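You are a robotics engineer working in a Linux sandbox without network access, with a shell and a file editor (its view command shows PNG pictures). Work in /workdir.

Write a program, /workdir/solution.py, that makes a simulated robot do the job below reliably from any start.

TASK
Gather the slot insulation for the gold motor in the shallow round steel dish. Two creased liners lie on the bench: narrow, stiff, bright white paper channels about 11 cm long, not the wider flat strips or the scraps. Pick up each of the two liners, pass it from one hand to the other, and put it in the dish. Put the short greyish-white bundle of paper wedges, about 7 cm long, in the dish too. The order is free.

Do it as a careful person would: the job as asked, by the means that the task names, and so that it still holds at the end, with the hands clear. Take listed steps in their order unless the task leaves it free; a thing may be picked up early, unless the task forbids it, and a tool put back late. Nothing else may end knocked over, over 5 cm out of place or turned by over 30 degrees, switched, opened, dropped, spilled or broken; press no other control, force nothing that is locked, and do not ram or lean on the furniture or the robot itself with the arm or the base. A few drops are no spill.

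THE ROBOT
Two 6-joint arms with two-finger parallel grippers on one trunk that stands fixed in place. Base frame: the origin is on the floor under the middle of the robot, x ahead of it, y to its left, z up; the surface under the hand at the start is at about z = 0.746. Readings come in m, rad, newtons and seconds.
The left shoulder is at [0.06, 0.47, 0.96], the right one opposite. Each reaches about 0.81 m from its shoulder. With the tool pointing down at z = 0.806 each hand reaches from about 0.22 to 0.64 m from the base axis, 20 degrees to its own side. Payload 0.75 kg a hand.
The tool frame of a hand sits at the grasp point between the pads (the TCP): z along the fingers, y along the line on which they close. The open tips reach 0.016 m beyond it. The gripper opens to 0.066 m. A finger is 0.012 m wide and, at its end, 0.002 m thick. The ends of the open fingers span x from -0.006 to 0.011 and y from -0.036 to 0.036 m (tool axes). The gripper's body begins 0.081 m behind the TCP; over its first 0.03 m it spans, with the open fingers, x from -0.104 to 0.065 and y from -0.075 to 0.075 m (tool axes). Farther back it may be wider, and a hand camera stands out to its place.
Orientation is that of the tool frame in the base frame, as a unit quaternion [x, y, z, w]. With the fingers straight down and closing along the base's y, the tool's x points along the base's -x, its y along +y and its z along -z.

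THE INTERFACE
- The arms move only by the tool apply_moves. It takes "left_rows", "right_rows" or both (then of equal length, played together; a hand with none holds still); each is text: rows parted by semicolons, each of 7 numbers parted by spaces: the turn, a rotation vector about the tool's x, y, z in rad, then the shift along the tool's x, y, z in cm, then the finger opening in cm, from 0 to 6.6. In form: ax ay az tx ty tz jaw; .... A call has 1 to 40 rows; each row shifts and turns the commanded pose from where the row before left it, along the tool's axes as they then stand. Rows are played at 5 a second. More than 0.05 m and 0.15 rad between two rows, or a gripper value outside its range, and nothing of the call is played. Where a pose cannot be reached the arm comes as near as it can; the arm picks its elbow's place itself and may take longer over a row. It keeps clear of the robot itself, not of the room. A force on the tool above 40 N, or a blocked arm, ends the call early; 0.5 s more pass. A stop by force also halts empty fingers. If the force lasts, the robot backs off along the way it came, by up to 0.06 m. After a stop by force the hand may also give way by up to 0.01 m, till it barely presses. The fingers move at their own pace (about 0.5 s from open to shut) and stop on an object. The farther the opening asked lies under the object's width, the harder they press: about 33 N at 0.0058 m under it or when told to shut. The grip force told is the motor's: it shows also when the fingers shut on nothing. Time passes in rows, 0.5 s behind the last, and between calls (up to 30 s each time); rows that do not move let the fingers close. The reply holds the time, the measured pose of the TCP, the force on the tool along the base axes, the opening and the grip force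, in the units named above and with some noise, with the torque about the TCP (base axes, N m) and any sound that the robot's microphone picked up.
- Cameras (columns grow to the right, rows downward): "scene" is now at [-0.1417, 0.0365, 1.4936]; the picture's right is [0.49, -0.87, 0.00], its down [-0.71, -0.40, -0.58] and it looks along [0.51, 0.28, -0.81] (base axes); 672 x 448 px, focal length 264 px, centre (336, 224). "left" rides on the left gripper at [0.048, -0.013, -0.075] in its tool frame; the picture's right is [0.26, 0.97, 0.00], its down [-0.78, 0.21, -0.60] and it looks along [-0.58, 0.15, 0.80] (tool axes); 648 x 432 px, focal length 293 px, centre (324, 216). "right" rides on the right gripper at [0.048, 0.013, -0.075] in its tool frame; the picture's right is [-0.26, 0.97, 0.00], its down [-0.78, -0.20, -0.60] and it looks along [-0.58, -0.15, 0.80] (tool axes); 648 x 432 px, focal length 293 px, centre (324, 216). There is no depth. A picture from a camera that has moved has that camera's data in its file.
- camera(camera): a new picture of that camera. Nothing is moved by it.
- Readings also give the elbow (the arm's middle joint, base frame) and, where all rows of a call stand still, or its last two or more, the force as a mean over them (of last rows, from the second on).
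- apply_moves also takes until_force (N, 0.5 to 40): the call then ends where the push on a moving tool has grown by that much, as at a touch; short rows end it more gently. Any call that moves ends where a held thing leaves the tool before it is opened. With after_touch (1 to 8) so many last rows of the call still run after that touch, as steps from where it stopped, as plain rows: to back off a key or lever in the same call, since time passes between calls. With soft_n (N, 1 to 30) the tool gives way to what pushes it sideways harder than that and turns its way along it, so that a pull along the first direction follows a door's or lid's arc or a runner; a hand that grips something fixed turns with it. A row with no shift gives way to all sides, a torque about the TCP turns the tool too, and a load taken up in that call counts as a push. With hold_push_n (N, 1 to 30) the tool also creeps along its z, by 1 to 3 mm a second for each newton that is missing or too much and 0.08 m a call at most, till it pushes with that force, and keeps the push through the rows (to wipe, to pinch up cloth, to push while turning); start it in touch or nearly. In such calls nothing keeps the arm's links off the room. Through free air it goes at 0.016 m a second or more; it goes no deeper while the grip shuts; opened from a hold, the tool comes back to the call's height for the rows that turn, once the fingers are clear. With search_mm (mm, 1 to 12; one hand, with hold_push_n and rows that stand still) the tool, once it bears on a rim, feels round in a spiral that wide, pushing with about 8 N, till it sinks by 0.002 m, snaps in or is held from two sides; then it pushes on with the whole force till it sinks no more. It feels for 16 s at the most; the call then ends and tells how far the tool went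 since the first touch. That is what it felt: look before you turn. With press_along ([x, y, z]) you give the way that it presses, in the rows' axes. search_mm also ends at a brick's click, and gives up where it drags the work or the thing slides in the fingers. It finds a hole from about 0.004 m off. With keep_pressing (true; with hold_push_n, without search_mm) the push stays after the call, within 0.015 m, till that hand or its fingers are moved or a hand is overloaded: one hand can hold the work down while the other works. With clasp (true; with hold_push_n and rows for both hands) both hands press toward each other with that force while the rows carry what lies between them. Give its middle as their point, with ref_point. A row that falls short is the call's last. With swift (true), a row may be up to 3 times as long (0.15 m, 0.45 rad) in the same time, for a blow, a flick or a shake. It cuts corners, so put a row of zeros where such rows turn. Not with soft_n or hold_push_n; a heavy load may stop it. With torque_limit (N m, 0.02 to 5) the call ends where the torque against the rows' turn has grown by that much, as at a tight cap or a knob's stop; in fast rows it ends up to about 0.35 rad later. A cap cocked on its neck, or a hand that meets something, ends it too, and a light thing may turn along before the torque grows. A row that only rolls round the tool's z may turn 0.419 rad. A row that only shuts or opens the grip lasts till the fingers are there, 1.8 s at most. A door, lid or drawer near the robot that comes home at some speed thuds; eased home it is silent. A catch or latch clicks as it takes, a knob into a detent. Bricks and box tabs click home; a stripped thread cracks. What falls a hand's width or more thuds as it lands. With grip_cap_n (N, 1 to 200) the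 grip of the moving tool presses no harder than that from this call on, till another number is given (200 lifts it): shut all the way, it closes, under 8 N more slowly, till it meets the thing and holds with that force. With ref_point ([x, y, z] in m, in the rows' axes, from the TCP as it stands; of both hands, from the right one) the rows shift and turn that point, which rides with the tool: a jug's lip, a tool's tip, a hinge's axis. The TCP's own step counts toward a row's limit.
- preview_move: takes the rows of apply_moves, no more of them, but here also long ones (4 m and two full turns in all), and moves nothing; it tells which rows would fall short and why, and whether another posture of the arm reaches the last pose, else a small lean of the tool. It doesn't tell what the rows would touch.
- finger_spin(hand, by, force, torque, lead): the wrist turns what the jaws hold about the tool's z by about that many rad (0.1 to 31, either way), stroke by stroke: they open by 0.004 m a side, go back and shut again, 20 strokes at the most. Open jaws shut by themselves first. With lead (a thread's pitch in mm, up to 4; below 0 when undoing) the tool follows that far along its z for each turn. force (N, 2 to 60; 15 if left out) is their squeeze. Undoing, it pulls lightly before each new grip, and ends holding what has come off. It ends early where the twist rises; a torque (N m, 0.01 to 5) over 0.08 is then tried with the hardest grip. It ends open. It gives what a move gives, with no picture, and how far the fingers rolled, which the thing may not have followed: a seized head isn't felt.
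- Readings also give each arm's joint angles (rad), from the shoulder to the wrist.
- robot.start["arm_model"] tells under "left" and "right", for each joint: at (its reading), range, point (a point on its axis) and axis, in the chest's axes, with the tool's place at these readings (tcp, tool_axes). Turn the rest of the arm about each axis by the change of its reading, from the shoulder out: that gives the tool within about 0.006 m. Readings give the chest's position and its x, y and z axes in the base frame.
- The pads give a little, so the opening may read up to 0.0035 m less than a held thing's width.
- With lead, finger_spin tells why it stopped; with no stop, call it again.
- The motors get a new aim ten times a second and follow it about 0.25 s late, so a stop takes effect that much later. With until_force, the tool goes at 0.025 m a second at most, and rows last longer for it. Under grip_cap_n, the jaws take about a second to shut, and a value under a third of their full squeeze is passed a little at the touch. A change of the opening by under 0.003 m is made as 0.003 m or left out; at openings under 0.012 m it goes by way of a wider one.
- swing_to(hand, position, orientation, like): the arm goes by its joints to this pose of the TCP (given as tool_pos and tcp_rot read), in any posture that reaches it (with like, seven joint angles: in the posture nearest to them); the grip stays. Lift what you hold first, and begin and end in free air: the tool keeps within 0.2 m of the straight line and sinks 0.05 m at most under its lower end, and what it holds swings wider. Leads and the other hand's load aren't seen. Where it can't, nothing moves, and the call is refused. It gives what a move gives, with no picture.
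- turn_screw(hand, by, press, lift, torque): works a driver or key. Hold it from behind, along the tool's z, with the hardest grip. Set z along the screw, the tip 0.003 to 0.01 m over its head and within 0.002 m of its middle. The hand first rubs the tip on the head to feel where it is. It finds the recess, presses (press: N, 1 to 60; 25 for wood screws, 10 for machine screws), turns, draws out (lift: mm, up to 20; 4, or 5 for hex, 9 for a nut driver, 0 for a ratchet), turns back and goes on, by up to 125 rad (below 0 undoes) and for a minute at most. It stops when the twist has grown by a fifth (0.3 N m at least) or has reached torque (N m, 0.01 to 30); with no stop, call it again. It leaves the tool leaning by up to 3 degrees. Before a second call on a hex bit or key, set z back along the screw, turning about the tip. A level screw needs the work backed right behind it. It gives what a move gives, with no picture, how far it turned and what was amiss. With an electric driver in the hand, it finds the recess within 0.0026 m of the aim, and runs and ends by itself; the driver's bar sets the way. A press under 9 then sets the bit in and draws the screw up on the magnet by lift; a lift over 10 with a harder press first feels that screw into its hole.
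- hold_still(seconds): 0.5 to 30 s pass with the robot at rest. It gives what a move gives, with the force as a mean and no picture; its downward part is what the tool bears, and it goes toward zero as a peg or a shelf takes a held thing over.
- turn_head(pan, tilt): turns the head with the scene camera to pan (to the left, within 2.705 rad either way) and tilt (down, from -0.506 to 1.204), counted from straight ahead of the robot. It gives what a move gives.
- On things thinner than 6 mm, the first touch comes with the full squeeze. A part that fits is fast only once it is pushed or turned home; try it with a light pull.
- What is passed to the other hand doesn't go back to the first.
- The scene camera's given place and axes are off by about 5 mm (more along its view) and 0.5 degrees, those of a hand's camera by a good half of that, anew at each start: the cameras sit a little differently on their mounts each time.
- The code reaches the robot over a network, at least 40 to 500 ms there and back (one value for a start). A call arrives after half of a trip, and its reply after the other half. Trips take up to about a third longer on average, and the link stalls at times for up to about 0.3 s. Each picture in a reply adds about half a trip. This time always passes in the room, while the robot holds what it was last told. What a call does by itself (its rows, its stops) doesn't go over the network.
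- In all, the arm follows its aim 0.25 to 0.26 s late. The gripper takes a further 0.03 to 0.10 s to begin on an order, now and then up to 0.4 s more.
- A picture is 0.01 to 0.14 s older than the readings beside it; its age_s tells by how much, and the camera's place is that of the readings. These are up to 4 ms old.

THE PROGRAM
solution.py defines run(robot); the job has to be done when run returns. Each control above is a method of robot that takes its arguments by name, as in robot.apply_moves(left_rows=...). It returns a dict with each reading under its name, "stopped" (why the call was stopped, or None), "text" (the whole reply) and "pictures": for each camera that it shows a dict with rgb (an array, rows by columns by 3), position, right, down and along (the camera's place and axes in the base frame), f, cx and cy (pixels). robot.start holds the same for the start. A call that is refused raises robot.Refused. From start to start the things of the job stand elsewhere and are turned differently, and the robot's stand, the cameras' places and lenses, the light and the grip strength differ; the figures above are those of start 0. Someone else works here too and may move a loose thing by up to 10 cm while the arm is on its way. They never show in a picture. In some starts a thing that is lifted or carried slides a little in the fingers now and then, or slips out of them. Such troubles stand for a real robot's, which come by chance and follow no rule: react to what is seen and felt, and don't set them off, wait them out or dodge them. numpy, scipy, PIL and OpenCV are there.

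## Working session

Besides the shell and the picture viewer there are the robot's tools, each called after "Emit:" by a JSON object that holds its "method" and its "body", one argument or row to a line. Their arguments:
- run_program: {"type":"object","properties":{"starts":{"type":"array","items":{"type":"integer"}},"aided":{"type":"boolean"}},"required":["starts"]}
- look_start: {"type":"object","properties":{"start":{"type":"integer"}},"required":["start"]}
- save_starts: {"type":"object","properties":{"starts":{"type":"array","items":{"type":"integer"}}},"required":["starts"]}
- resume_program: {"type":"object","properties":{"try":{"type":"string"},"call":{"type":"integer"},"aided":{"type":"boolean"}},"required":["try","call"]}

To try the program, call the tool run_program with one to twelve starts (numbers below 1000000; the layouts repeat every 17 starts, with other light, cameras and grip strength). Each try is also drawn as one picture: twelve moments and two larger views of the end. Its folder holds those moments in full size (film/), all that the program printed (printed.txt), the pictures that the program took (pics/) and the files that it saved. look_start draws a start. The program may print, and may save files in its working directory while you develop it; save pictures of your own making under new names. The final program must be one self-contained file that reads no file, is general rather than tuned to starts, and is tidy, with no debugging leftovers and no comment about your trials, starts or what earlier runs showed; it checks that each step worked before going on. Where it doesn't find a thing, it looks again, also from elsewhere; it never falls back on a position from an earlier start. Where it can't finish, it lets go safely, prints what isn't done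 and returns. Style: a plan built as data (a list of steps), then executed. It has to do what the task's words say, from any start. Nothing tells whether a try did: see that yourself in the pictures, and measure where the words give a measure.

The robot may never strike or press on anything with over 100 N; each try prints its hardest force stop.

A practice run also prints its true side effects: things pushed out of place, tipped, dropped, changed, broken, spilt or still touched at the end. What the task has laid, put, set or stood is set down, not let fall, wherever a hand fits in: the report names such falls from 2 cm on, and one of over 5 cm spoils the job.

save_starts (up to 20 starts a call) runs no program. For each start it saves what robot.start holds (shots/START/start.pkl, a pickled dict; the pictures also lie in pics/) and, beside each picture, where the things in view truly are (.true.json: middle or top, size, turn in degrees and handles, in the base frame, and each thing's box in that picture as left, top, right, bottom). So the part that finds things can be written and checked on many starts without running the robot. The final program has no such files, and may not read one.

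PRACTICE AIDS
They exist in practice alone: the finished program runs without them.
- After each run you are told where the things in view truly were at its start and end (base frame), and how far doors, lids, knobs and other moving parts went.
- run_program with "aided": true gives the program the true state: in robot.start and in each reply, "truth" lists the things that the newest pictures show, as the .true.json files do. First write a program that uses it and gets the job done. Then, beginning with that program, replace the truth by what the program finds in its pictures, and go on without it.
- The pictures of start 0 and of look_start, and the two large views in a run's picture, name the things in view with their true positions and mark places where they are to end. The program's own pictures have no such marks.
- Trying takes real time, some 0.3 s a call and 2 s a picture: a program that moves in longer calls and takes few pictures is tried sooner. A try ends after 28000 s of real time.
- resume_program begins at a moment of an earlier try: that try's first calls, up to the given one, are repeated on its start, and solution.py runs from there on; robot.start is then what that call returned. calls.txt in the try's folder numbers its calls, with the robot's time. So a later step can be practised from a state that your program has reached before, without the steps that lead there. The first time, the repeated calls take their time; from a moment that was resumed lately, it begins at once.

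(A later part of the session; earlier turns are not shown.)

View /workdir/pics/v.png

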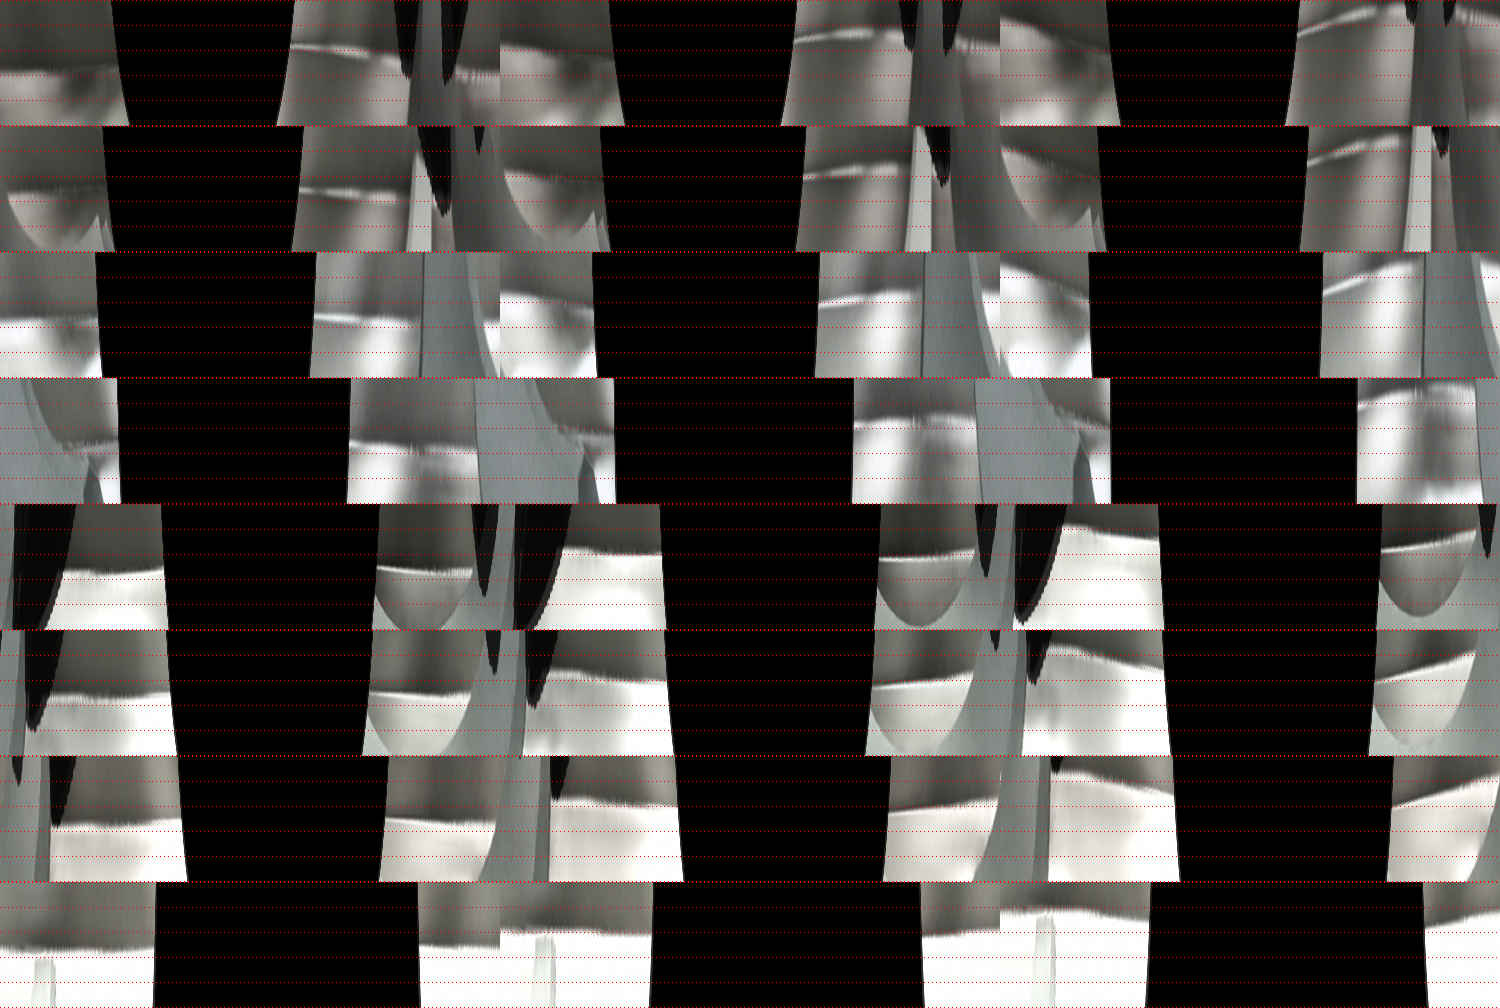

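```bash
cd /workdir && wc -l src/*.py && cat src/00_head.py src/10_geometry.py src/20_arm.py
```

```text
   48 src/00_head.py
   67 src/10_geometry.py
  202 src/20_arm.py
   75 src/30_shapes.py
  311 src/40_vision.py
  112 src/50_scene.py
  142 src/60_choices.py
  230 src/70_steps.py
   83 src/80_plan.py
   10 src/90_dev.py
 1280 total
"""Gathers two creased slot liners and a bundle of wedges in the steel dish.

The head camera finds the things. Every grasp, hand-over and set-down is then steered by fitting
the thing's outline in the pictures of the hand that acts, since the arms' readings are only rough.
"""
from collections import Counter
from dataclasses import dataclass
from itertools import permutations, product
from typing import Callable, NamedTuple

import cv2
import numpy as np
from numpy.linalg import inv, norm
from scipy.ndimage import map_coordinates
from scipy.optimize import least_squares
from scipy.spatial.distance import cdist
from scipy.spatial.transform import Rotation

# The robot. Lengths are in m, angles in rad, forces in N.
ROW_SHIFT, ROW_TURN, CALL_ROWS = 0.048, 0.145, 40
FULL_OPENING = 0.066
FINGER_TIP = np.array([0.0025, 0.0, 0.016])
PLATE_FRONT, PLATE_TOP = 0.18, 0.835
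LEAST_BEND = 0.25
FRICTION_LEAD = np.array([0.003, 0.004, 0.005, 0.004, 0.004, 0.004])
USUAL_SAG = np.array([0.0, 0.028, 0.007, 0.0, 0.0, 0.0])
MOST_LEAD = np.array([0.012, 0.085, 0.04, 0.025, 0.03, 0.025])
JOINT_SLACK = np.array([0.001, 0.001, 0.0015, 0.004, 0.003, 0.006])
TOUCH_STEP, TOUCH_LAG = 0.003, 0.007
GRIP_FORCE = 12
TOOL_PLAY = 0.001
HOME_OFFSET = (0.27, 0.0, 0.12)
ROUGH_BENCH = 0.75
WORK_RADIUS, FARTHEST_MOVE = 0.5, 0.22
DETOUR_COST, RETRY_COST, MOST_PLANS = 5.0, 1.5, 5
JOINT_PACE = np.array([0.05, 0.05, 0.07, 0.1, 0.09, 0.09])
CAN_DOUBT, LIGHT_ALLOWANCE, CLUTTER_HEIGHT, TRAVEL_ROOM, LIFT = 0.012, 0.008, 0.03, 0.04, 0.1

# The pictures: the least rise over two pixels at an edge, and the share of an outline that has to show.
EDGE_RISE, LEAST_SUPPORT = 8, 0.55


class Setback(Exception):
    """A step did not work out; the plan has to be made anew."""


def note(*a):  #DEV
    with np.printoptions(precision=1, suppress=True, linewidth=200): print("  ", *[round(float(x), 2) if isinstance(x, (float, np.floating)) else x for x in a])  #DEV
# ---------------------------------------------------------------- geometry

def pose(position=(0, 0, 0), turn=(0, 0, 0)):
    """A 4 x 4 transform from a position and a rotation vector."""
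    result = np.eye(4)
    result[:3, :3] = cv2.Rodrigues(np.array(turn, float))[0]
    result[:3, 3] = position
    return result


def frame(position, axes):
    """A 4 x 4 transform from a position and its three axes, as columns."""
    u, _, vt = np.linalg.svd(axes)
    result = pose(position)
    result[:3, :3] = u @ vt
    return result


def camera_pose(picture):
    return frame(picture["position"], np.column_stack([picture[axis] for axis in ("right", "down", "along")]))


def carry(transform, points):
    return np.asarray(points) @ transform[:3, :3].T + transform[:3, 3]


def shifted(transform, offset):
    return pose(offset) @ transform


def raised(transform, height):
    return shifted(transform, (0, 0, height))


def turn_between(a, b):
    return Rotation.from_matrix(a[:3, :3].T @ b[:3, :3]).as_rotvec()


def gap(a, b):
    """The distance and the angle between two poses."""
    return norm(b[:3, 3] - a[:3, 3]), norm(turn_between(a, b))


def blend(a, b, share):
    return shifted(a @ pose(turn=turn_between(a, b) * share), (b[:3, 3] - a[:3, 3]) * share)


def eased(count):
    """Shares of a move, row by row, that begin and end slowly."""
    s = np.arange(1, count + 1) / count
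    return s * s * (3 - 2 * s)


def lying(position, yaw):
    """The pose of a thing that lies level: x along its length, z down."""
    return pose(position, (0, 0, yaw)) @ pose(turn=(np.pi, 0, 0))


def heading(transform):
    return np.arctan2(transform[1, 0], transform[0, 0])


def box_distance(points, half):
    beyond = np.abs(points) - half
    return norm(np.maximum(beyond, 0), axis=-1) + np.minimum(beyond.max(axis=-1), 0)


# ---------------------------------------------------------------- the arms

class Link:
    """The robot together with its newest readings."""

    def __init__(self, robot):
        self.robot = robot
        self.readings = dict(robot.start)

    def call(self, name, **arguments):
        try:
            reply = getattr(self.robot, name)(**arguments)
        except self.robot.Refused as refusal:
            raise Setback(f"{name} was refused: {refusal}") from refusal
        self.readings.update(reply)
        return reply

    def picture(self, camera):
        return self.call("camera", camera=camera)["pictures"][camera]


class Chain:
    """Kinematics of an arm. A posture is: yaw, upper arm's pitch, elbow's bend, roll, pitch, roll."""

    def __init__(self, start, side):
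        model = start["arm_model"][side]
        chest = frame(start["chest position"], np.array(start["chest axes"]).T)
        points = carry(chest, model["point"])
        tool = chest @ frame(model["tcp"], np.array(model["tool_axes"]).T)
        self.shoulder = points[1]
        self.upper = norm(points[3] - points[1])
        self.fore = norm(points[5] - points[3])
        self.flange = pose((norm(tool[:3, 3] - points[5]), 0, 0), (0, np.pi / 2, 0))
        moving = [0, 1, 3, 4, 5, 6]
        at = np.array(model["at"])[moving]
        offsets = (self.postures(tool)[int(at[4] < 0)] - at) * (0, 1, 1, 0, 0, 0)
        self.low, self.high = np.array(model["range"])[moving].T + offsets
        self.low[2] = LEAST_BEND

    def place(self, posture):
        """The tool's pose, the elbow and the wrist in a posture."""
        yaw, pitch, bend, twist, nod, roll = posture
        elbow = pose(self.shoulder, (0, 0, yaw)) @ pose(turn=(0, pitch, 0)) @ pose((self.upper, 0, 0), (0, bend, 0))
        wrist = elbow @ pose((self.fore, 0, 0), (twist, 0, 0))
        tool = wrist @ pose(turn=(0, nod, 0)) @ pose(turn=(roll, 0, 0)) @ self.flange
        return tool, elbow[:3, 3], wrist[:3, 3]

    def postures(self, tool):
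        """Both elbow-up postures that give a pose, whatever the joints' ranges."""
        wrist = tool @ inv(self.flange)
        x, y, z = wrist[:3, 3] - self.shoulder
        cosine = (x * x + y * y + z * z - self.upper ** 2 - self.fore ** 2) / (2 * self.upper * self.fore)
        if abs(cosine) > 1:
            return []
        yaw, bend = np.arctan2(y, x), np.arccos(cosine)
        pitch = np.arctan2(-z, np.hypot(x, y)) - np.arctan2(self.fore * np.sin(bend), self.upper + self.fore * cosine)
        m = (pose(turn=(0, 0, yaw)) @ pose(turn=(0, pitch + bend, 0))).T @ wrist
        nod = np.arccos(np.clip(m[0, 0], -1, 1))
        return [np.array([yaw, pitch, bend, np.arctan2(s * m[1, 0], -s * m[2, 0]), s * nod,
                          np.arctan2(s * m[0, 1], s * m[0, 2])]) for s in (1, -1)]

    @staticmethod
    def levers(posture):
        """How strongly the arm's weight bears on each joint, compared with a middling posture."""
        upper, fore = np.cos(posture[1]), np.cos(posture[1] + posture[2])
        return np.array([1, max(0.85 * upper + 0.65 * fore, 0.3), max(1.2 * fore, 0.5), 1, 1, 1])

    def spare(self, posture):
        """How far the nearest joint is from the end of its range."""
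        return min((posture - self.low).min(), (self.high - posture).min())

    def solve(self, tool, near=None, spare=0.0):
        """The posture for a pose, with the forearm twisted least from `near`; None if out of reach."""
        twist = 0.0 if near is None else near[3]
        best = min(self.postures(tool), key=lambda posture: abs(posture[3] - twist), default=None)
        return best if best is not None and self.spare(best) >= spare else None


class Arm:
    """Moves one arm. Each joint trails its command by friction, so the command leads by as much."""

    def __init__(self, link, side):
        self.link, self.side = link, side
        self.chain = Chain(link.robot.start, side)
        self.command = self.tool
        self.opening = FULL_OPENING
        self.sag = {1: np.zeros(6), -1: -USUAL_SAG}
        self.mount = inv(self.tool) @ camera_pose(link.robot.start["pictures"][side])
        self.mount_error, self.mount_support = np.zeros(3), 0.3
        self.home = lying(self.chain.shoulder + HOME_OFFSET, np.pi)
        self.load = None

    @property
    def tool(self):
        readings = self.link.readings
        return pose(readings[f"{self.side}_tool_pos"], Rotation.from_quat(readings[f"{self.side}_tcp_rot"]).as_rotvec())

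    @property
    def width(self):
        return self.link.readings[f"{self.side}_grip_width"]

    @property
    def posture(self):
        return self.posture_at(self.tool)

    def posture_at(self, tool):
        """The posture for a pose close by, with the wrist bent the way it is now."""
        postures = self.chain.postures(tool)
        if not postures:
            raise Setback(f"the {self.side} arm is stretched to its end")
        return postures[int(self.link.readings[f"{self.side}_joint angles"][5] < 0)]

    def play(self, poses, **options):
        """Sends the commanded pose through these poses, one row each where a row allows it."""
        rows, ends, last = [], [], self.command
        for target in poses:
            distance, angle = gap(last, target)
            count, first = int(max(distance / ROW_SHIFT, angle / ROW_TURN)) + 1, last
            for index in range(1, count + 1):
                end = blend(first, target, index / count)
                numbers = [*turn_between(last, end), *(inv(last) @ end)[:3, 3] * 100, self.opening * 100]
                rows.append(" ".join(f"{number:.6f}" for number in numbers))
                ends.append(end)
                last = end
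        for first in range(0, len(rows), CALL_ROWS):
            part = slice(first, first + CALL_ROWS)
            reply = self.link.call("apply_moves", **{f"{self.side}_rows": "; ".join(rows[part])}, **options)
            self.command = ends[part][-1]
            distance, angle = gap(self.tool, self.command)
            if reply["stopped"] or distance > 0.07 or angle > 0.2:
                self.command = self.tool
                raise Setback(reply["stopped"] or f"the {self.side} arm fell short")

    def follow(self, postures):
        """Goes through these postures and learns how far each joint trailed."""
        begin = self.posture
        lead = np.clip(self.posture_at(self.command) - begin, -MOST_LEAD, MOST_LEAD)
        anchor, way, poses = begin, np.zeros(6), []
        for posture in postures:
            moves = np.abs(posture - anchor) > JOINT_SLACK
            way = np.where(moves, np.sign(posture - anchor), way)
            anchor = np.where(moves, posture, anchor)
            sag = np.where(way > 0, self.sag[1], self.sag[-1]) * self.chain.levers(posture)
            lead = np.where(way == 0, lead, way * FRICTION_LEAD + sag)
            poses.append(self.chain.place(posture + lead)[0])
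        self.play(poses + poses[-1:])
        reached = self.posture
        short = postures[-1] - reached
        telling = (np.abs(lead + short) < MOST_LEAD) & ((np.abs(reached - begin) > 2 * JOINT_SLACK) | (way * short > 0))
        for sign, sag in self.sag.items():
            sag += 0.7 * short / self.chain.levers(reached) * (telling & (way == sign))

    def line(self, target, pace=0.025):
        """Moves the tool straight to a pose, by about `pace` metres a row."""
        begin, postures = self.tool, [self.posture]
        distance, angle = gap(begin, target)
        for share in eased(int(max(distance / pace, angle / 0.08)) + 2):
            postures.append(self.chain.solve(blend(begin, target, share), postures[-1]))
            if postures[-1] is None:
                raise Setback(f"the {self.side} hand does not reach that far")
        self.follow(postures[1:])

    def settle(self, target, tolerance=0.002, pace=0.012):
        """Moves to a pose, and again while the readings show that it is not there."""
        for _ in range(4):
            self.line(target, pace)
            if gap(self.tool, target)[0] < tolerance:
                break

    def swing(self, target):
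        """Goes to a pose given outright, after which the commanded pose is known exactly."""
        self.link.call("swing_to", hand=self.side, position=target[:3, 3].tolist(),
                       orientation=Rotation.from_matrix(target[:3, :3]).as_quat().tolist())
        self.command = target

    def lower(self, height):
        """Sinks in small steps to a height, or till the hand touches and stops following."""
        lag = self.tool[2, 3] - self.command[2, 3]
        while self.tool[2, 3] > height + 0.0005 and self.tool[2, 3] - self.command[2, 3] < lag + TOUCH_LAG:
            self.play([raised(self.command, -np.clip(self.tool[2, 3] - height, 0.001, TOUCH_STEP))] * 2)
        note("lower", (self.tool[2, 3] - height) * 1e3, "lag", (self.tool[2, 3] - self.command[2, 3] - lag) * 1e3)  #DEV

    def grip(self, opening):
        self.opening = min(opening, FULL_OPENING)
        self.play([self.command] * 2, grip_cap_n=GRIP_FORCE)

    def holds(self, shape):
        """Whether the fingers press on something as wide as this shape."""
        pressing = self.opening == 0 and self.link.readings[f"{self.side}_grip_force"] > 1
        return pressing and -0.005 < self.width - 2 * shape.half[1] < 0.004

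    def view(self, picture=None):
        """A view from the hand's camera, whose mount is measured as soon as a picture allows."""
        picture = picture or self.link.picture(self.side)
        if self.mount_support < 0.8 and self.opening == FULL_OPENING:
            error, support = measure_mount(View(picture, self), self)
            note("mount", self.side, error * 1e3, support)  #DEV
            if support > self.mount_support:
                self.mount_error, self.mount_support = error, support
        return View(picture, self)
```

```bash
cd /workdir && cat src/30_shapes.py src/40_vision.py
```

```text
# ---------------------------------------------------------------- shapes

class Bar:
    """A pale prism, with its length along x and its middle as origin."""

    def __init__(self, name, size, bevel, roughness, whiteness):
        self.name, self.half, self.roughness, self.whiteness = name, np.array(size) / 2, roughness, whiteness
        _, y, z = self.half
        quarter = np.array([(y, z - bevel[1]), (y - bevel[0], z)])
        self.section = np.vstack([quarter, quarter[::-1] * (-1, 1), -quarter, quarter[::-1] * (1, -1)])
        self.points = np.array(list(product(np.linspace(-1, 1, 9), (-1, 0, 1), (-1, 1)))) * self.half

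    def outline(self, eye):
        """Points and tangents on the edges that show from `eye`, and the part that each belongs to."""
        edges = np.roll(self.section, -1, axis=0) - self.section
        facing = ((eye[1:] - self.section) * edges[:, ::-1] * (1, -1)).sum(axis=1) > 0
        first = np.argmax(facing & ~np.roll(facing, 1))
        ring = self.section[(first + np.arange(9)) % 8]
        front, back = ring[:facing.sum() + 1], ring[facing.sum():]
        end = self.half[0] if eye[0] > 0 else -self.half[0]
        along = np.linspace(-0.9, 0.9, 16) * end
        parts = [(np.c_[along, np.tile(limb, (16, 1))], np.tile((1.0, 0, 0), (16, 1))) for limb in front[[0, -1]]]
        for x, chain in [(-end, front), (end, front)] + [(end, back)] * int(abs(eye[0]) > self.half[0]):
            run = np.r_[0, np.cumsum(norm(np.diff(chain, axis=0), axis=1))]
            at = np.linspace(0.25, 0.75, 6) * run[-1]
            points = np.c_[np.full(6, x), np.interp(at, run, chain[:, 0]), np.interp(at, run, chain[:, 1])]
            parts.append((points, np.tile(points[-1] - points[0], (6, 1))))
        points, tangents = map(np.vstack, zip(*parts))
        return points, tangents, np.minimum(np.arange(len(points)) // 16, 2)


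class Dish:
    """The dish, with the middle of its floor as origin and z down."""

    name, roughness = "dish", 1.5
    floor_radius, rim_radius, depth, floor_height = 0.066, 0.0745, 0.029, 0.013

    def outline(self, eye):
        """Points and tangents on the rim, and the quarter that each belongs to."""
        angles = np.linspace(0, 2 * np.pi, 80, endpoint=False)
        ring = np.c_[np.cos(angles), np.sin(angles), np.zeros(80)]
        return ring * self.rim_radius - (0, 0, self.depth - 0.001), np.cross((0, 0, 1), ring), np.arange(80) // 20

    def wall_distance(self, points):
        height = np.clip(-points[:, 2], 0, self.depth)
        radius = self.floor_radius + (self.rim_radius - 0.002 - self.floor_radius) * height / self.depth
        return np.hypot(norm(points[:, :2], axis=1) - radius, points[:, 2] + height) - 0.001


LINER = Bar("liner", (0.112, 0.015, 0.0074), bevel=(0.002, 0.0012), roughness=1.0, whiteness=0.98)
BUNDLE = Bar("wedge bundle", (0.068, 0.021, 0.014), bevel=(0.002, 0.003), roughness=2.5, whiteness=0.72)
DISH = Dish()
CAN_RADIUS, CAN_HEIGHT = 0.079, 0.17


def finger_points(opening):
    """Corners of the two fingers' cross-sections, from the tips up, in the tool frame."""
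    return np.array([[FINGER_TIP + (x, side * (opening / 2 + thick), -h) for h in (0, 0.015, 0.03, 0.04, 0.05, 0.065, 0.08)
                      for x in (-0.005 - 0.3 * h, 0.005 + 0.2 * h if h < 0.06 else 0.024)
                      for thick in (0, min(0.0025 + 0.48 * h, 0.026))] for side in (-1, 1)])


def finger_edges(opening):
    """Points and tangents on the edges of the two finger tips as their own camera sees them."""
    points, tangents = [], []
    for side in (-1, 1):
        corners = np.array([(0.0115, 0.0128, -0.006), (0.0071, 0.0033, 0.016), (0.0071, 0.0005, 0.016),
                            (-0.0027, 0.0004, 0.016), (-0.0158, 0.0041, -0.02)])
        corners[:, 1] = side * (corners[:, 1] + opening / 2)
        for a, b in corners[[(0, 1), (2, 3), (3, 4)]]:
            points.append(a + np.linspace(0.15, 0.85, 10)[:, None] * (b - a))
            tangents.append(np.tile((b - a) * side, (10, 1)))
    return np.vstack(points), np.vstack(tangents)


# ---------------------------------------------------------------- seeing

def sample(image, pixels):
    return map_coordinates(image, [pixels[..., 1], pixels[..., 0]], order=1, mode="nearest")


class View:
    """One picture. Its camera sits at `mount` on `anchor`, which for a hand is the tool as read."""

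    def __init__(self, picture, arm=None):
        self.rgb = np.asarray(picture["rgb"], np.float32)
        self.focal = picture["f"]
        self.centre = np.array([picture["cx"], picture["cy"]]) - 0.5
        self.anchor, self.mount = camera_pose(picture), np.eye(4)
        self.grey = cv2.GaussianBlur(self.rgb.mean(axis=2), (0, 0), 0.8 if arm else 0.5)
        self.shown = np.pad(np.ones(np.subtract(self.grey.shape, 6), np.float32), 3)
        if arm:
            self.anchor = self.anchor @ inv(arm.mount)
            self.mount = shifted(arm.mount, arm.mount_error)
            self.grey = cv2.morphologyEx(self.grey, cv2.MORPH_CLOSE, disc(2))
            for finger in finger_points(arm.width):
                for first in range(0, len(finger) - 4, 4):
                    self.hide(finger[first:first + 8], 2 if arm.mount_support > 0.4 else 10)

    def hide(self, points, margin):
        """Marks what lies behind a convex body that rides on the anchor."""
        hull = cv2.convexHull(self.project(points, self.mount).clip(-9999, 9999).round().astype(np.int32))
        cv2.fillConvexPoly(self.shown, hull, 0)
        cv2.polylines(self.shown, [hull], True, 0, 2 * margin)

    @property
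    def camera(self):
        return self.anchor @ self.mount

    def project(self, points, camera):
        seen = carry(inv(camera), points)
        return seen[..., :2] / np.maximum(seen[..., 2:], 1e-3) * self.focal + self.centre

    def edge_lines(self, points, tangents, camera):
        """Where edge points lie in the picture, and the edges' normals there."""
        pixels = self.project(points, camera)
        along = self.project(points + tangents * 1e-4, camera) - pixels
        return pixels, along[:, ::-1] * (-1, 1) / (norm(along, axis=1, keepdims=True) + 1e-12)

    def slopes(self, blur):
        smooth = cv2.GaussianBlur(self.grey, (0, 0), blur)
        return np.dstack(np.gradient(smooth)[::-1]) * blur * np.sqrt(2 * np.pi)

    def snap(self, pixels, normals, reach):
        """The best edge within `reach` of each pixel that brightens along the normal, and how steep it is."""
        offsets = np.arange(-reach, reach + 0.01, 0.25)
        line = pixels[:, None] + offsets[:, None] * normals[:, None]
        rise = sample(self.grey, line + normals[:, None]) - sample(self.grey, line - normals[:, None])
        best = (rise * (1 - 0.3 * (offsets / max(reach, 6)) ** 2)).argmax(axis=1)
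        rows = np.arange(len(pixels))
        return line[rows, best], rise[rows, best] * (np.abs(offsets[best]) < reach - 0.1)


def disc(radius):
    return cv2.getStructuringElement(cv2.MORPH_ELLIPSE, (2 * radius + 1,) * 2)


def slide(slopes, pixels, normals, parts, reach):
    """Slides an outline over a picture's slopes. Gives the shifts and how well all parts match at each."""
    reach = int(reach) // 2 * 2 + 2
    height, width = slopes.shape[:2]
    padded = np.pad(slopes, ((2 * reach + 1,) * 2, (2 * reach + 1,) * 2, (0, 0)))
    corners = np.clip(pixels, -reach - 1, (width + reach, height + reach)).round().astype(int) + reach + 1
    scores = np.zeros((parts.max() + 1, reach + 1, reach + 1), np.float32)
    for (u, v), normal, part in zip(corners, normals.astype(np.float32), parts):
        rise = padded[v:v + 2 * reach + 1:2, u:u + 2 * reach + 1:2] @ normal
        scores[part] += np.tanh(rise / 50) / np.count_nonzero(parts == part)
    steps = np.arange(-reach, reach + 1, 2)
    return np.dstack(np.meshgrid(steps, steps)).reshape(-1, 2), np.sqrt(scores.clip(0.01)).mean(axis=0).ravel()


def measure_mount(view, arm):
    """How far a hand's camera sits from its given place, by its finger tips, and how much of them showed."""
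    points, tangents = finger_edges(arm.width)
    slopes, trials = view.slopes(2.0), []
    for ahead in np.arange(-0.009, 0.0091, 0.003):
        pixels, normals = view.edge_lines(points, tangents, arm.mount @ pose((0, 0, ahead)))
        shifts, scores = slide(slopes, pixels, normals, np.arange(len(points)) // 10, 32)
        trials.append((scores.max(), pixels + shifts[scores.argmax()], normals))
    _, pixels, normals = max(trials, key=lambda trial: trial[0])
    error = np.zeros(3)
    for reach in (5, 3, 2):
        found, rise = view.snap(pixels, normals, reach)

        def misses(offset):
            off = ((view.project(points, shifted(arm.mount, offset)) - found) * normals).sum(axis=1)
            return np.r_[off[rise > EDGE_RISE], offset / 0.004]

        error = least_squares(misses, error, loss="cauchy", x_scale=0.001).x
        pixels, normals = view.edge_lines(points, tangents, shifted(arm.mount, error))
    fits = (rise > EDGE_RISE) & (np.abs(((pixels - found) * normals).sum(axis=1)) < 1.2)
    measure_mount.trace = (pixels, fits, error)  #DEV
    return error, fits.reshape(2, -1).mean(axis=1).min()


class Match(NamedTuple):
    """Points of a shape, and the edges in a view that they should lie on."""
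    view: View
    points: np.ndarray
    pixels: np.ndarray
    normals: np.ndarray


class Track:
    """A resting thing, followed through the views of one camera.

    The state holds the thing's shift and turn from the guess, the turn of the true tool from the
    read one, the thing's stretch in length and girth, and the play of the tool in each view.
    """

    def __init__(self, shape, guess, shift_doubt, turn_doubt, skew_doubt=0.05):
        self.shape, self.guess, self.matches = shape, guess, []
        self.doubt = np.r_[shift_doubt, turn_doubt, [skew_doubt] * 3, np.array([0.01, 0.03]) * shape.roughness]
        self.state = np.zeros(len(self.doubt))

    def pose_in(self, state):
        return shifted(self.guess @ pose(turn=state[3:6]), state[:3])

    @property
    def pose(self):
        return self.pose_in(self.state)

    @property
    def skew(self):
        return pose(turn=self.state[6:9])

    def eye(self, state, view, index):
        """The camera of a view in the thing's frame."""
        return inv(self.pose_in(state)) @ view.anchor @ pose(state[11 + 3 * index:][:3], state[6:9]) @ view.mount

    def sized(self, state, points):
        return points * (1 + state[[9, 9, 10] if self.shape is DISH else [9, 10, 10]])

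    def expect(self, state, view):
        eye = self.eye(state, view, len(self.matches))
        points, tangents, parts = self.shape.outline(eye[:3, 3])
        pixels, normals = view.edge_lines(self.sized(state, points), tangents, eye)
        normals *= np.sign(((view.project(points.mean(axis=0), eye) - pixels) * normals).sum(axis=1, keepdims=True))
        return Match(view, points, pixels, normals), parts

    def misses(self, state, match, index):
        pixels = match.view.project(self.sized(state, match.points), self.eye(state, match.view, index))
        return ((pixels - match.pixels) * match.normals).sum(axis=1) / self.shape.roughness

    def solve(self, state, doubt, matches):
        def terms(trial):
            off = np.concatenate([self.misses(trial, match, index) for index, match in enumerate(matches)])
            return np.r_[0.8 * np.sign(off) * np.sqrt(np.log1p(off * off)), trial / doubt]

        return least_squares(terms, state, x_scale=doubt, max_nfev=15, ftol=1e-3).x

    def candidates(self, state, view, reach, swing):
        """The likeliest places of the outline, within `reach` and `swing` of where it is expected."""
        ray = self.pose[:3, 3] - view.camera[:3, 3]
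        pixel_reach = min(reach / norm(ray) * view.focal, 150)
        slopes, found = view.slopes(2.0) * view.shown[..., None], []
        for ahead, turn in product(spread(reach / norm(ray), 0.035), spread(swing, 0.045)):
            trial = state.copy()
            trial[:3] += ray * ahead
            trial[5] += turn
            match, parts = self.expect(trial, view)
            shifts, scores = slide(slopes, match.pixels, match.normals, parts, pixel_reach)
            scores -= 0.04 * (norm(shifts, axis=1) / pixel_reach) ** 2
            found.append((scores.max(), trial, match._replace(pixels=match.pixels + shifts[scores.argmax()])))
        return [entry[1:] for entry in sorted(found, key=lambda entry: -entry[0])[:4]]

    def refine(self, state, doubt, match):
        """Draws an outline onto the picture's edges. Gives the share of it that they bear out."""
        view = match.view
        for reach in (6, 4, 3, 2 + self.shape.roughness / 2):
            found, rise = view.snap(match.pixels, match.normals, reach)
            shown = sample(view.shown, match.pixels) > 0.5
            good = shown & (rise > EDGE_RISE)
            if good.sum() < 12:
                return 0.0, state, None
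            kept = Match(view, match.points[good], found[good], match.normals[good])
            state = self.solve(state, doubt, self.matches + [kept])
            match = self.expect(state, view)[0]
        off = self.misses(state, kept, len(self.matches))
        borne = np.tanh(rise[good] / (1.5 * EDGE_RISE)) / (1 + (off / 1.5) ** 4)
        return borne.sum() / max(shown.sum(), 24), state, kept

    def add(self, view, reach, swing=0.0):
        """Looks for the thing in one more view; tells whether it is there."""
        state, doubt = np.r_[self.state, 0, 0, 0], np.r_[self.doubt, [TOOL_PLAY] * 3]
        fits = [self.refine(trial, doubt, match) for trial, match in self.candidates(state, view, reach, swing)]
        support, state, match = max(fits, key=lambda fit: fit[0] - 0.003 * norm(fit[1] / doubt) ** 2)
        self.trace = (view, support, state, doubt, len(self.matches))  #DEV
        if support < LEAST_SUPPORT or np.abs(state / doubt).max() > 4.5:
            return False
        self.state, self.doubt = state, doubt
        self.matches.append(match)
        return True


def spread(reach, step):
    """Values from -reach to reach, no more than `step` apart."""
    return np.linspace(-reach, reach, 2 * int(np.ceil(reach / step)) + 1)


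class Patch(NamedTuple):
    """A pale patch on the bench, as seen from above."""
    centre: np.ndarray
    yaw: float
    length: float
    width: float
    whiteness: float
    tint: float
    cut_end: int


def pale_patches(view, height):
    """The patches in the plane at `height` that stand out pale from the bench around them."""
    cell = 0.0015
    x, y = np.meshgrid(np.arange(0.12, 0.82, cell), np.arange(-0.7, 0.7, cell))
    plane = np.dstack([x, y, np.full_like(x, height)])
    eye = view.camera[:3, 3]
    pixels = view.project(plane, view.camera).clip(-9999, 9999).astype(np.float32)
    rgb = cv2.GaussianBlur(cv2.remap(view.rgb, pixels, None, cv2.INTER_LINEAR), (0, 0), 0.9)
    shown = cv2.remap(view.shown, pixels, None, cv2.INTER_LINEAR) > 0.5
    shown &= x + (eye[0] - x) * (PLATE_TOP - height) / (eye[2] - height) > PLATE_FRONT + 0.01
    if not shown.any():
        return []
    grey = rgb.mean(axis=2) * shown
    white, patches = np.percentile(view.grey, 99.8), []
    for threshold in white * np.arange(0.3, 0.95, 0.035):
        _, labels, boxes, _ = cv2.connectedComponentsWithStats((grey > threshold).astype(np.uint8))
        areas = boxes[:, 4] * cell ** 2
        for label in np.flatnonzero((areas > 0.0003) & (areas < 0.022)):
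            left, top, wide, tall, _ = boxes[label]
            box = np.s_[max(top - 8, 0):top + tall + 8, max(left - 8, 0):left + wide + 8]
            mask = (labels[box] == label).astype(np.uint8)
            inside, border = mask > 0, cv2.dilate(mask, disc(3)) > 0
            around = (cv2.dilate(mask, disc(7)) > 0) & ~border & shown[box]
            if around.sum() < 20:
                continue
            level, ground = np.percentile(grey[box][inside], 70), np.median(grey[box][around])
            halfway = abs((threshold - ground) / max(level - ground, 1) - 0.5)
            if halfway > 0.25 or level < 1.25 * ground:
                continue
            spots = plane[box][inside]
            centre = spots.mean(axis=0)
            variances, axes = np.linalg.eigh(np.cov(spots[:, :2].T))
            width, length = np.sqrt(12 * variances.clip(1e-9))
            if areas[label] < 0.8 * width * length:
                continue
            colour = rgb[box][inside].mean(axis=0) / (rgb[box][around].mean(axis=0) + 1)
            cut = plane[box][border & ~shown[box]]
            cut_end = int(np.sign((cut.mean(axis=0) - centre)[:2] @ axes[:, 1])) if len(cut) else 0
            patches.append((halfway, Patch(centre, np.arctan2(axes[1, 1], axes[0, 1]), length, width,
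                                           level / white, np.ptp(colour) / colour.mean(), cut_end)))
    distinct = []
    for _, patch in sorted(patches, key=lambda entry: entry[0]):
        if all(norm(patch.centre - other.centre) > 0.012 or patch.width > 2 * other.width for other in distinct):
            distinct.append(patch)
    return distinct


def bars_among(patches, shape):
    """Poses of the patches that look like a shape, the likeliest first."""
    found = []
    length, width = 2 * shape.half[:2]
    for patch in patches:
        missing = max(length - patch.length, 0) if patch.cut_end else 0
        odd = [(patch.length + missing - length - 0.002) / 0.006, (patch.width - width - 0.001) / 0.003,
               patch.tint / 0.07, missing / length / 0.25, (patch.whiteness - shape.whiteness) / 0.08]
        if norm(odd) < 3.8:
            found.append((norm(odd), lying(patch.centre, patch.yaw) @ pose((patch.cut_end * missing / 2, 0, 0))))
    return [place for _, place in sorted(found, key=lambda entry: entry[0])]


def dish_among(patches, view, bench):
    """The pose of the dish, from a round pale patch with a rim around it; None if there is none."""
    for patch in sorted(patches, key=lambda patch: abs(patch.length - 0.115) + abs(patch.width - 0.1)):
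        if 0.07 < patch.length < 0.16 and patch.width > 0.5 * patch.length and patch.tint < 0.25:
            guess = lying((*patch.centre[:2], bench + DISH.floor_height), 0)
            track = Track(DISH, guess, (0.03, 0.03, 0.004), (0.02, 0.02, 0.001), skew_doubt=0.002)
            if track.add(view, 0.04):
                return track.pose
    return None


def find_can(view, bench):
    """Where the tall can stands, from its dark mouth over a brown wall; None if it doesn't show."""
    grid = np.array(list(product(np.arange(0.2, 0.9, 0.008), np.arange(-0.75, 0.75, 0.008), [bench])))
    toward = view.camera[:3, 3] - grid
    facing = np.arctan2(toward[:, 1], toward[:, 0])[:, None]

    def ring(image, radius, height, span):
        angles = facing + np.linspace(-span, span, 16)
        points = grid[:, None] + np.dstack([radius * np.cos(angles), radius * np.sin(angles), height + 0 * angles])
        return sample(image, view.project(points, view.camera))

    logs = np.log(cv2.GaussianBlur(view.rgb, (0, 0), 1.0) + 8)
    light, warmth = logs.mean(axis=2), logs[..., 0] - logs[..., 2]
    warmth = (warmth - np.median(warmth)).clip(-0.1, 0.25)
    dark = (np.median(light) - light).clip(-0.3, 0.7)
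    mouth = sum(ring(dark, share * CAN_RADIUS, CAN_HEIGHT, 3).mean(axis=1) for share in (0.4, 0.8)) / 2
    wall = sum(ring(2 * warmth + dark.clip(None, 0.2), CAN_RADIUS, height, 1.2).mean(axis=1)
               for height in (0.02, 0.08, 0.14)) / 3
    behind = ring(dark, -1.2 * CAN_RADIUS, CAN_HEIGHT, 1.6).mean(axis=1)
    score = mouth + wall - 0.5 * behind.clip(0)
    find_can.score = score.max()  #DEV
    return grid[score.argmax()] if score.max() > 0.6 else None
```

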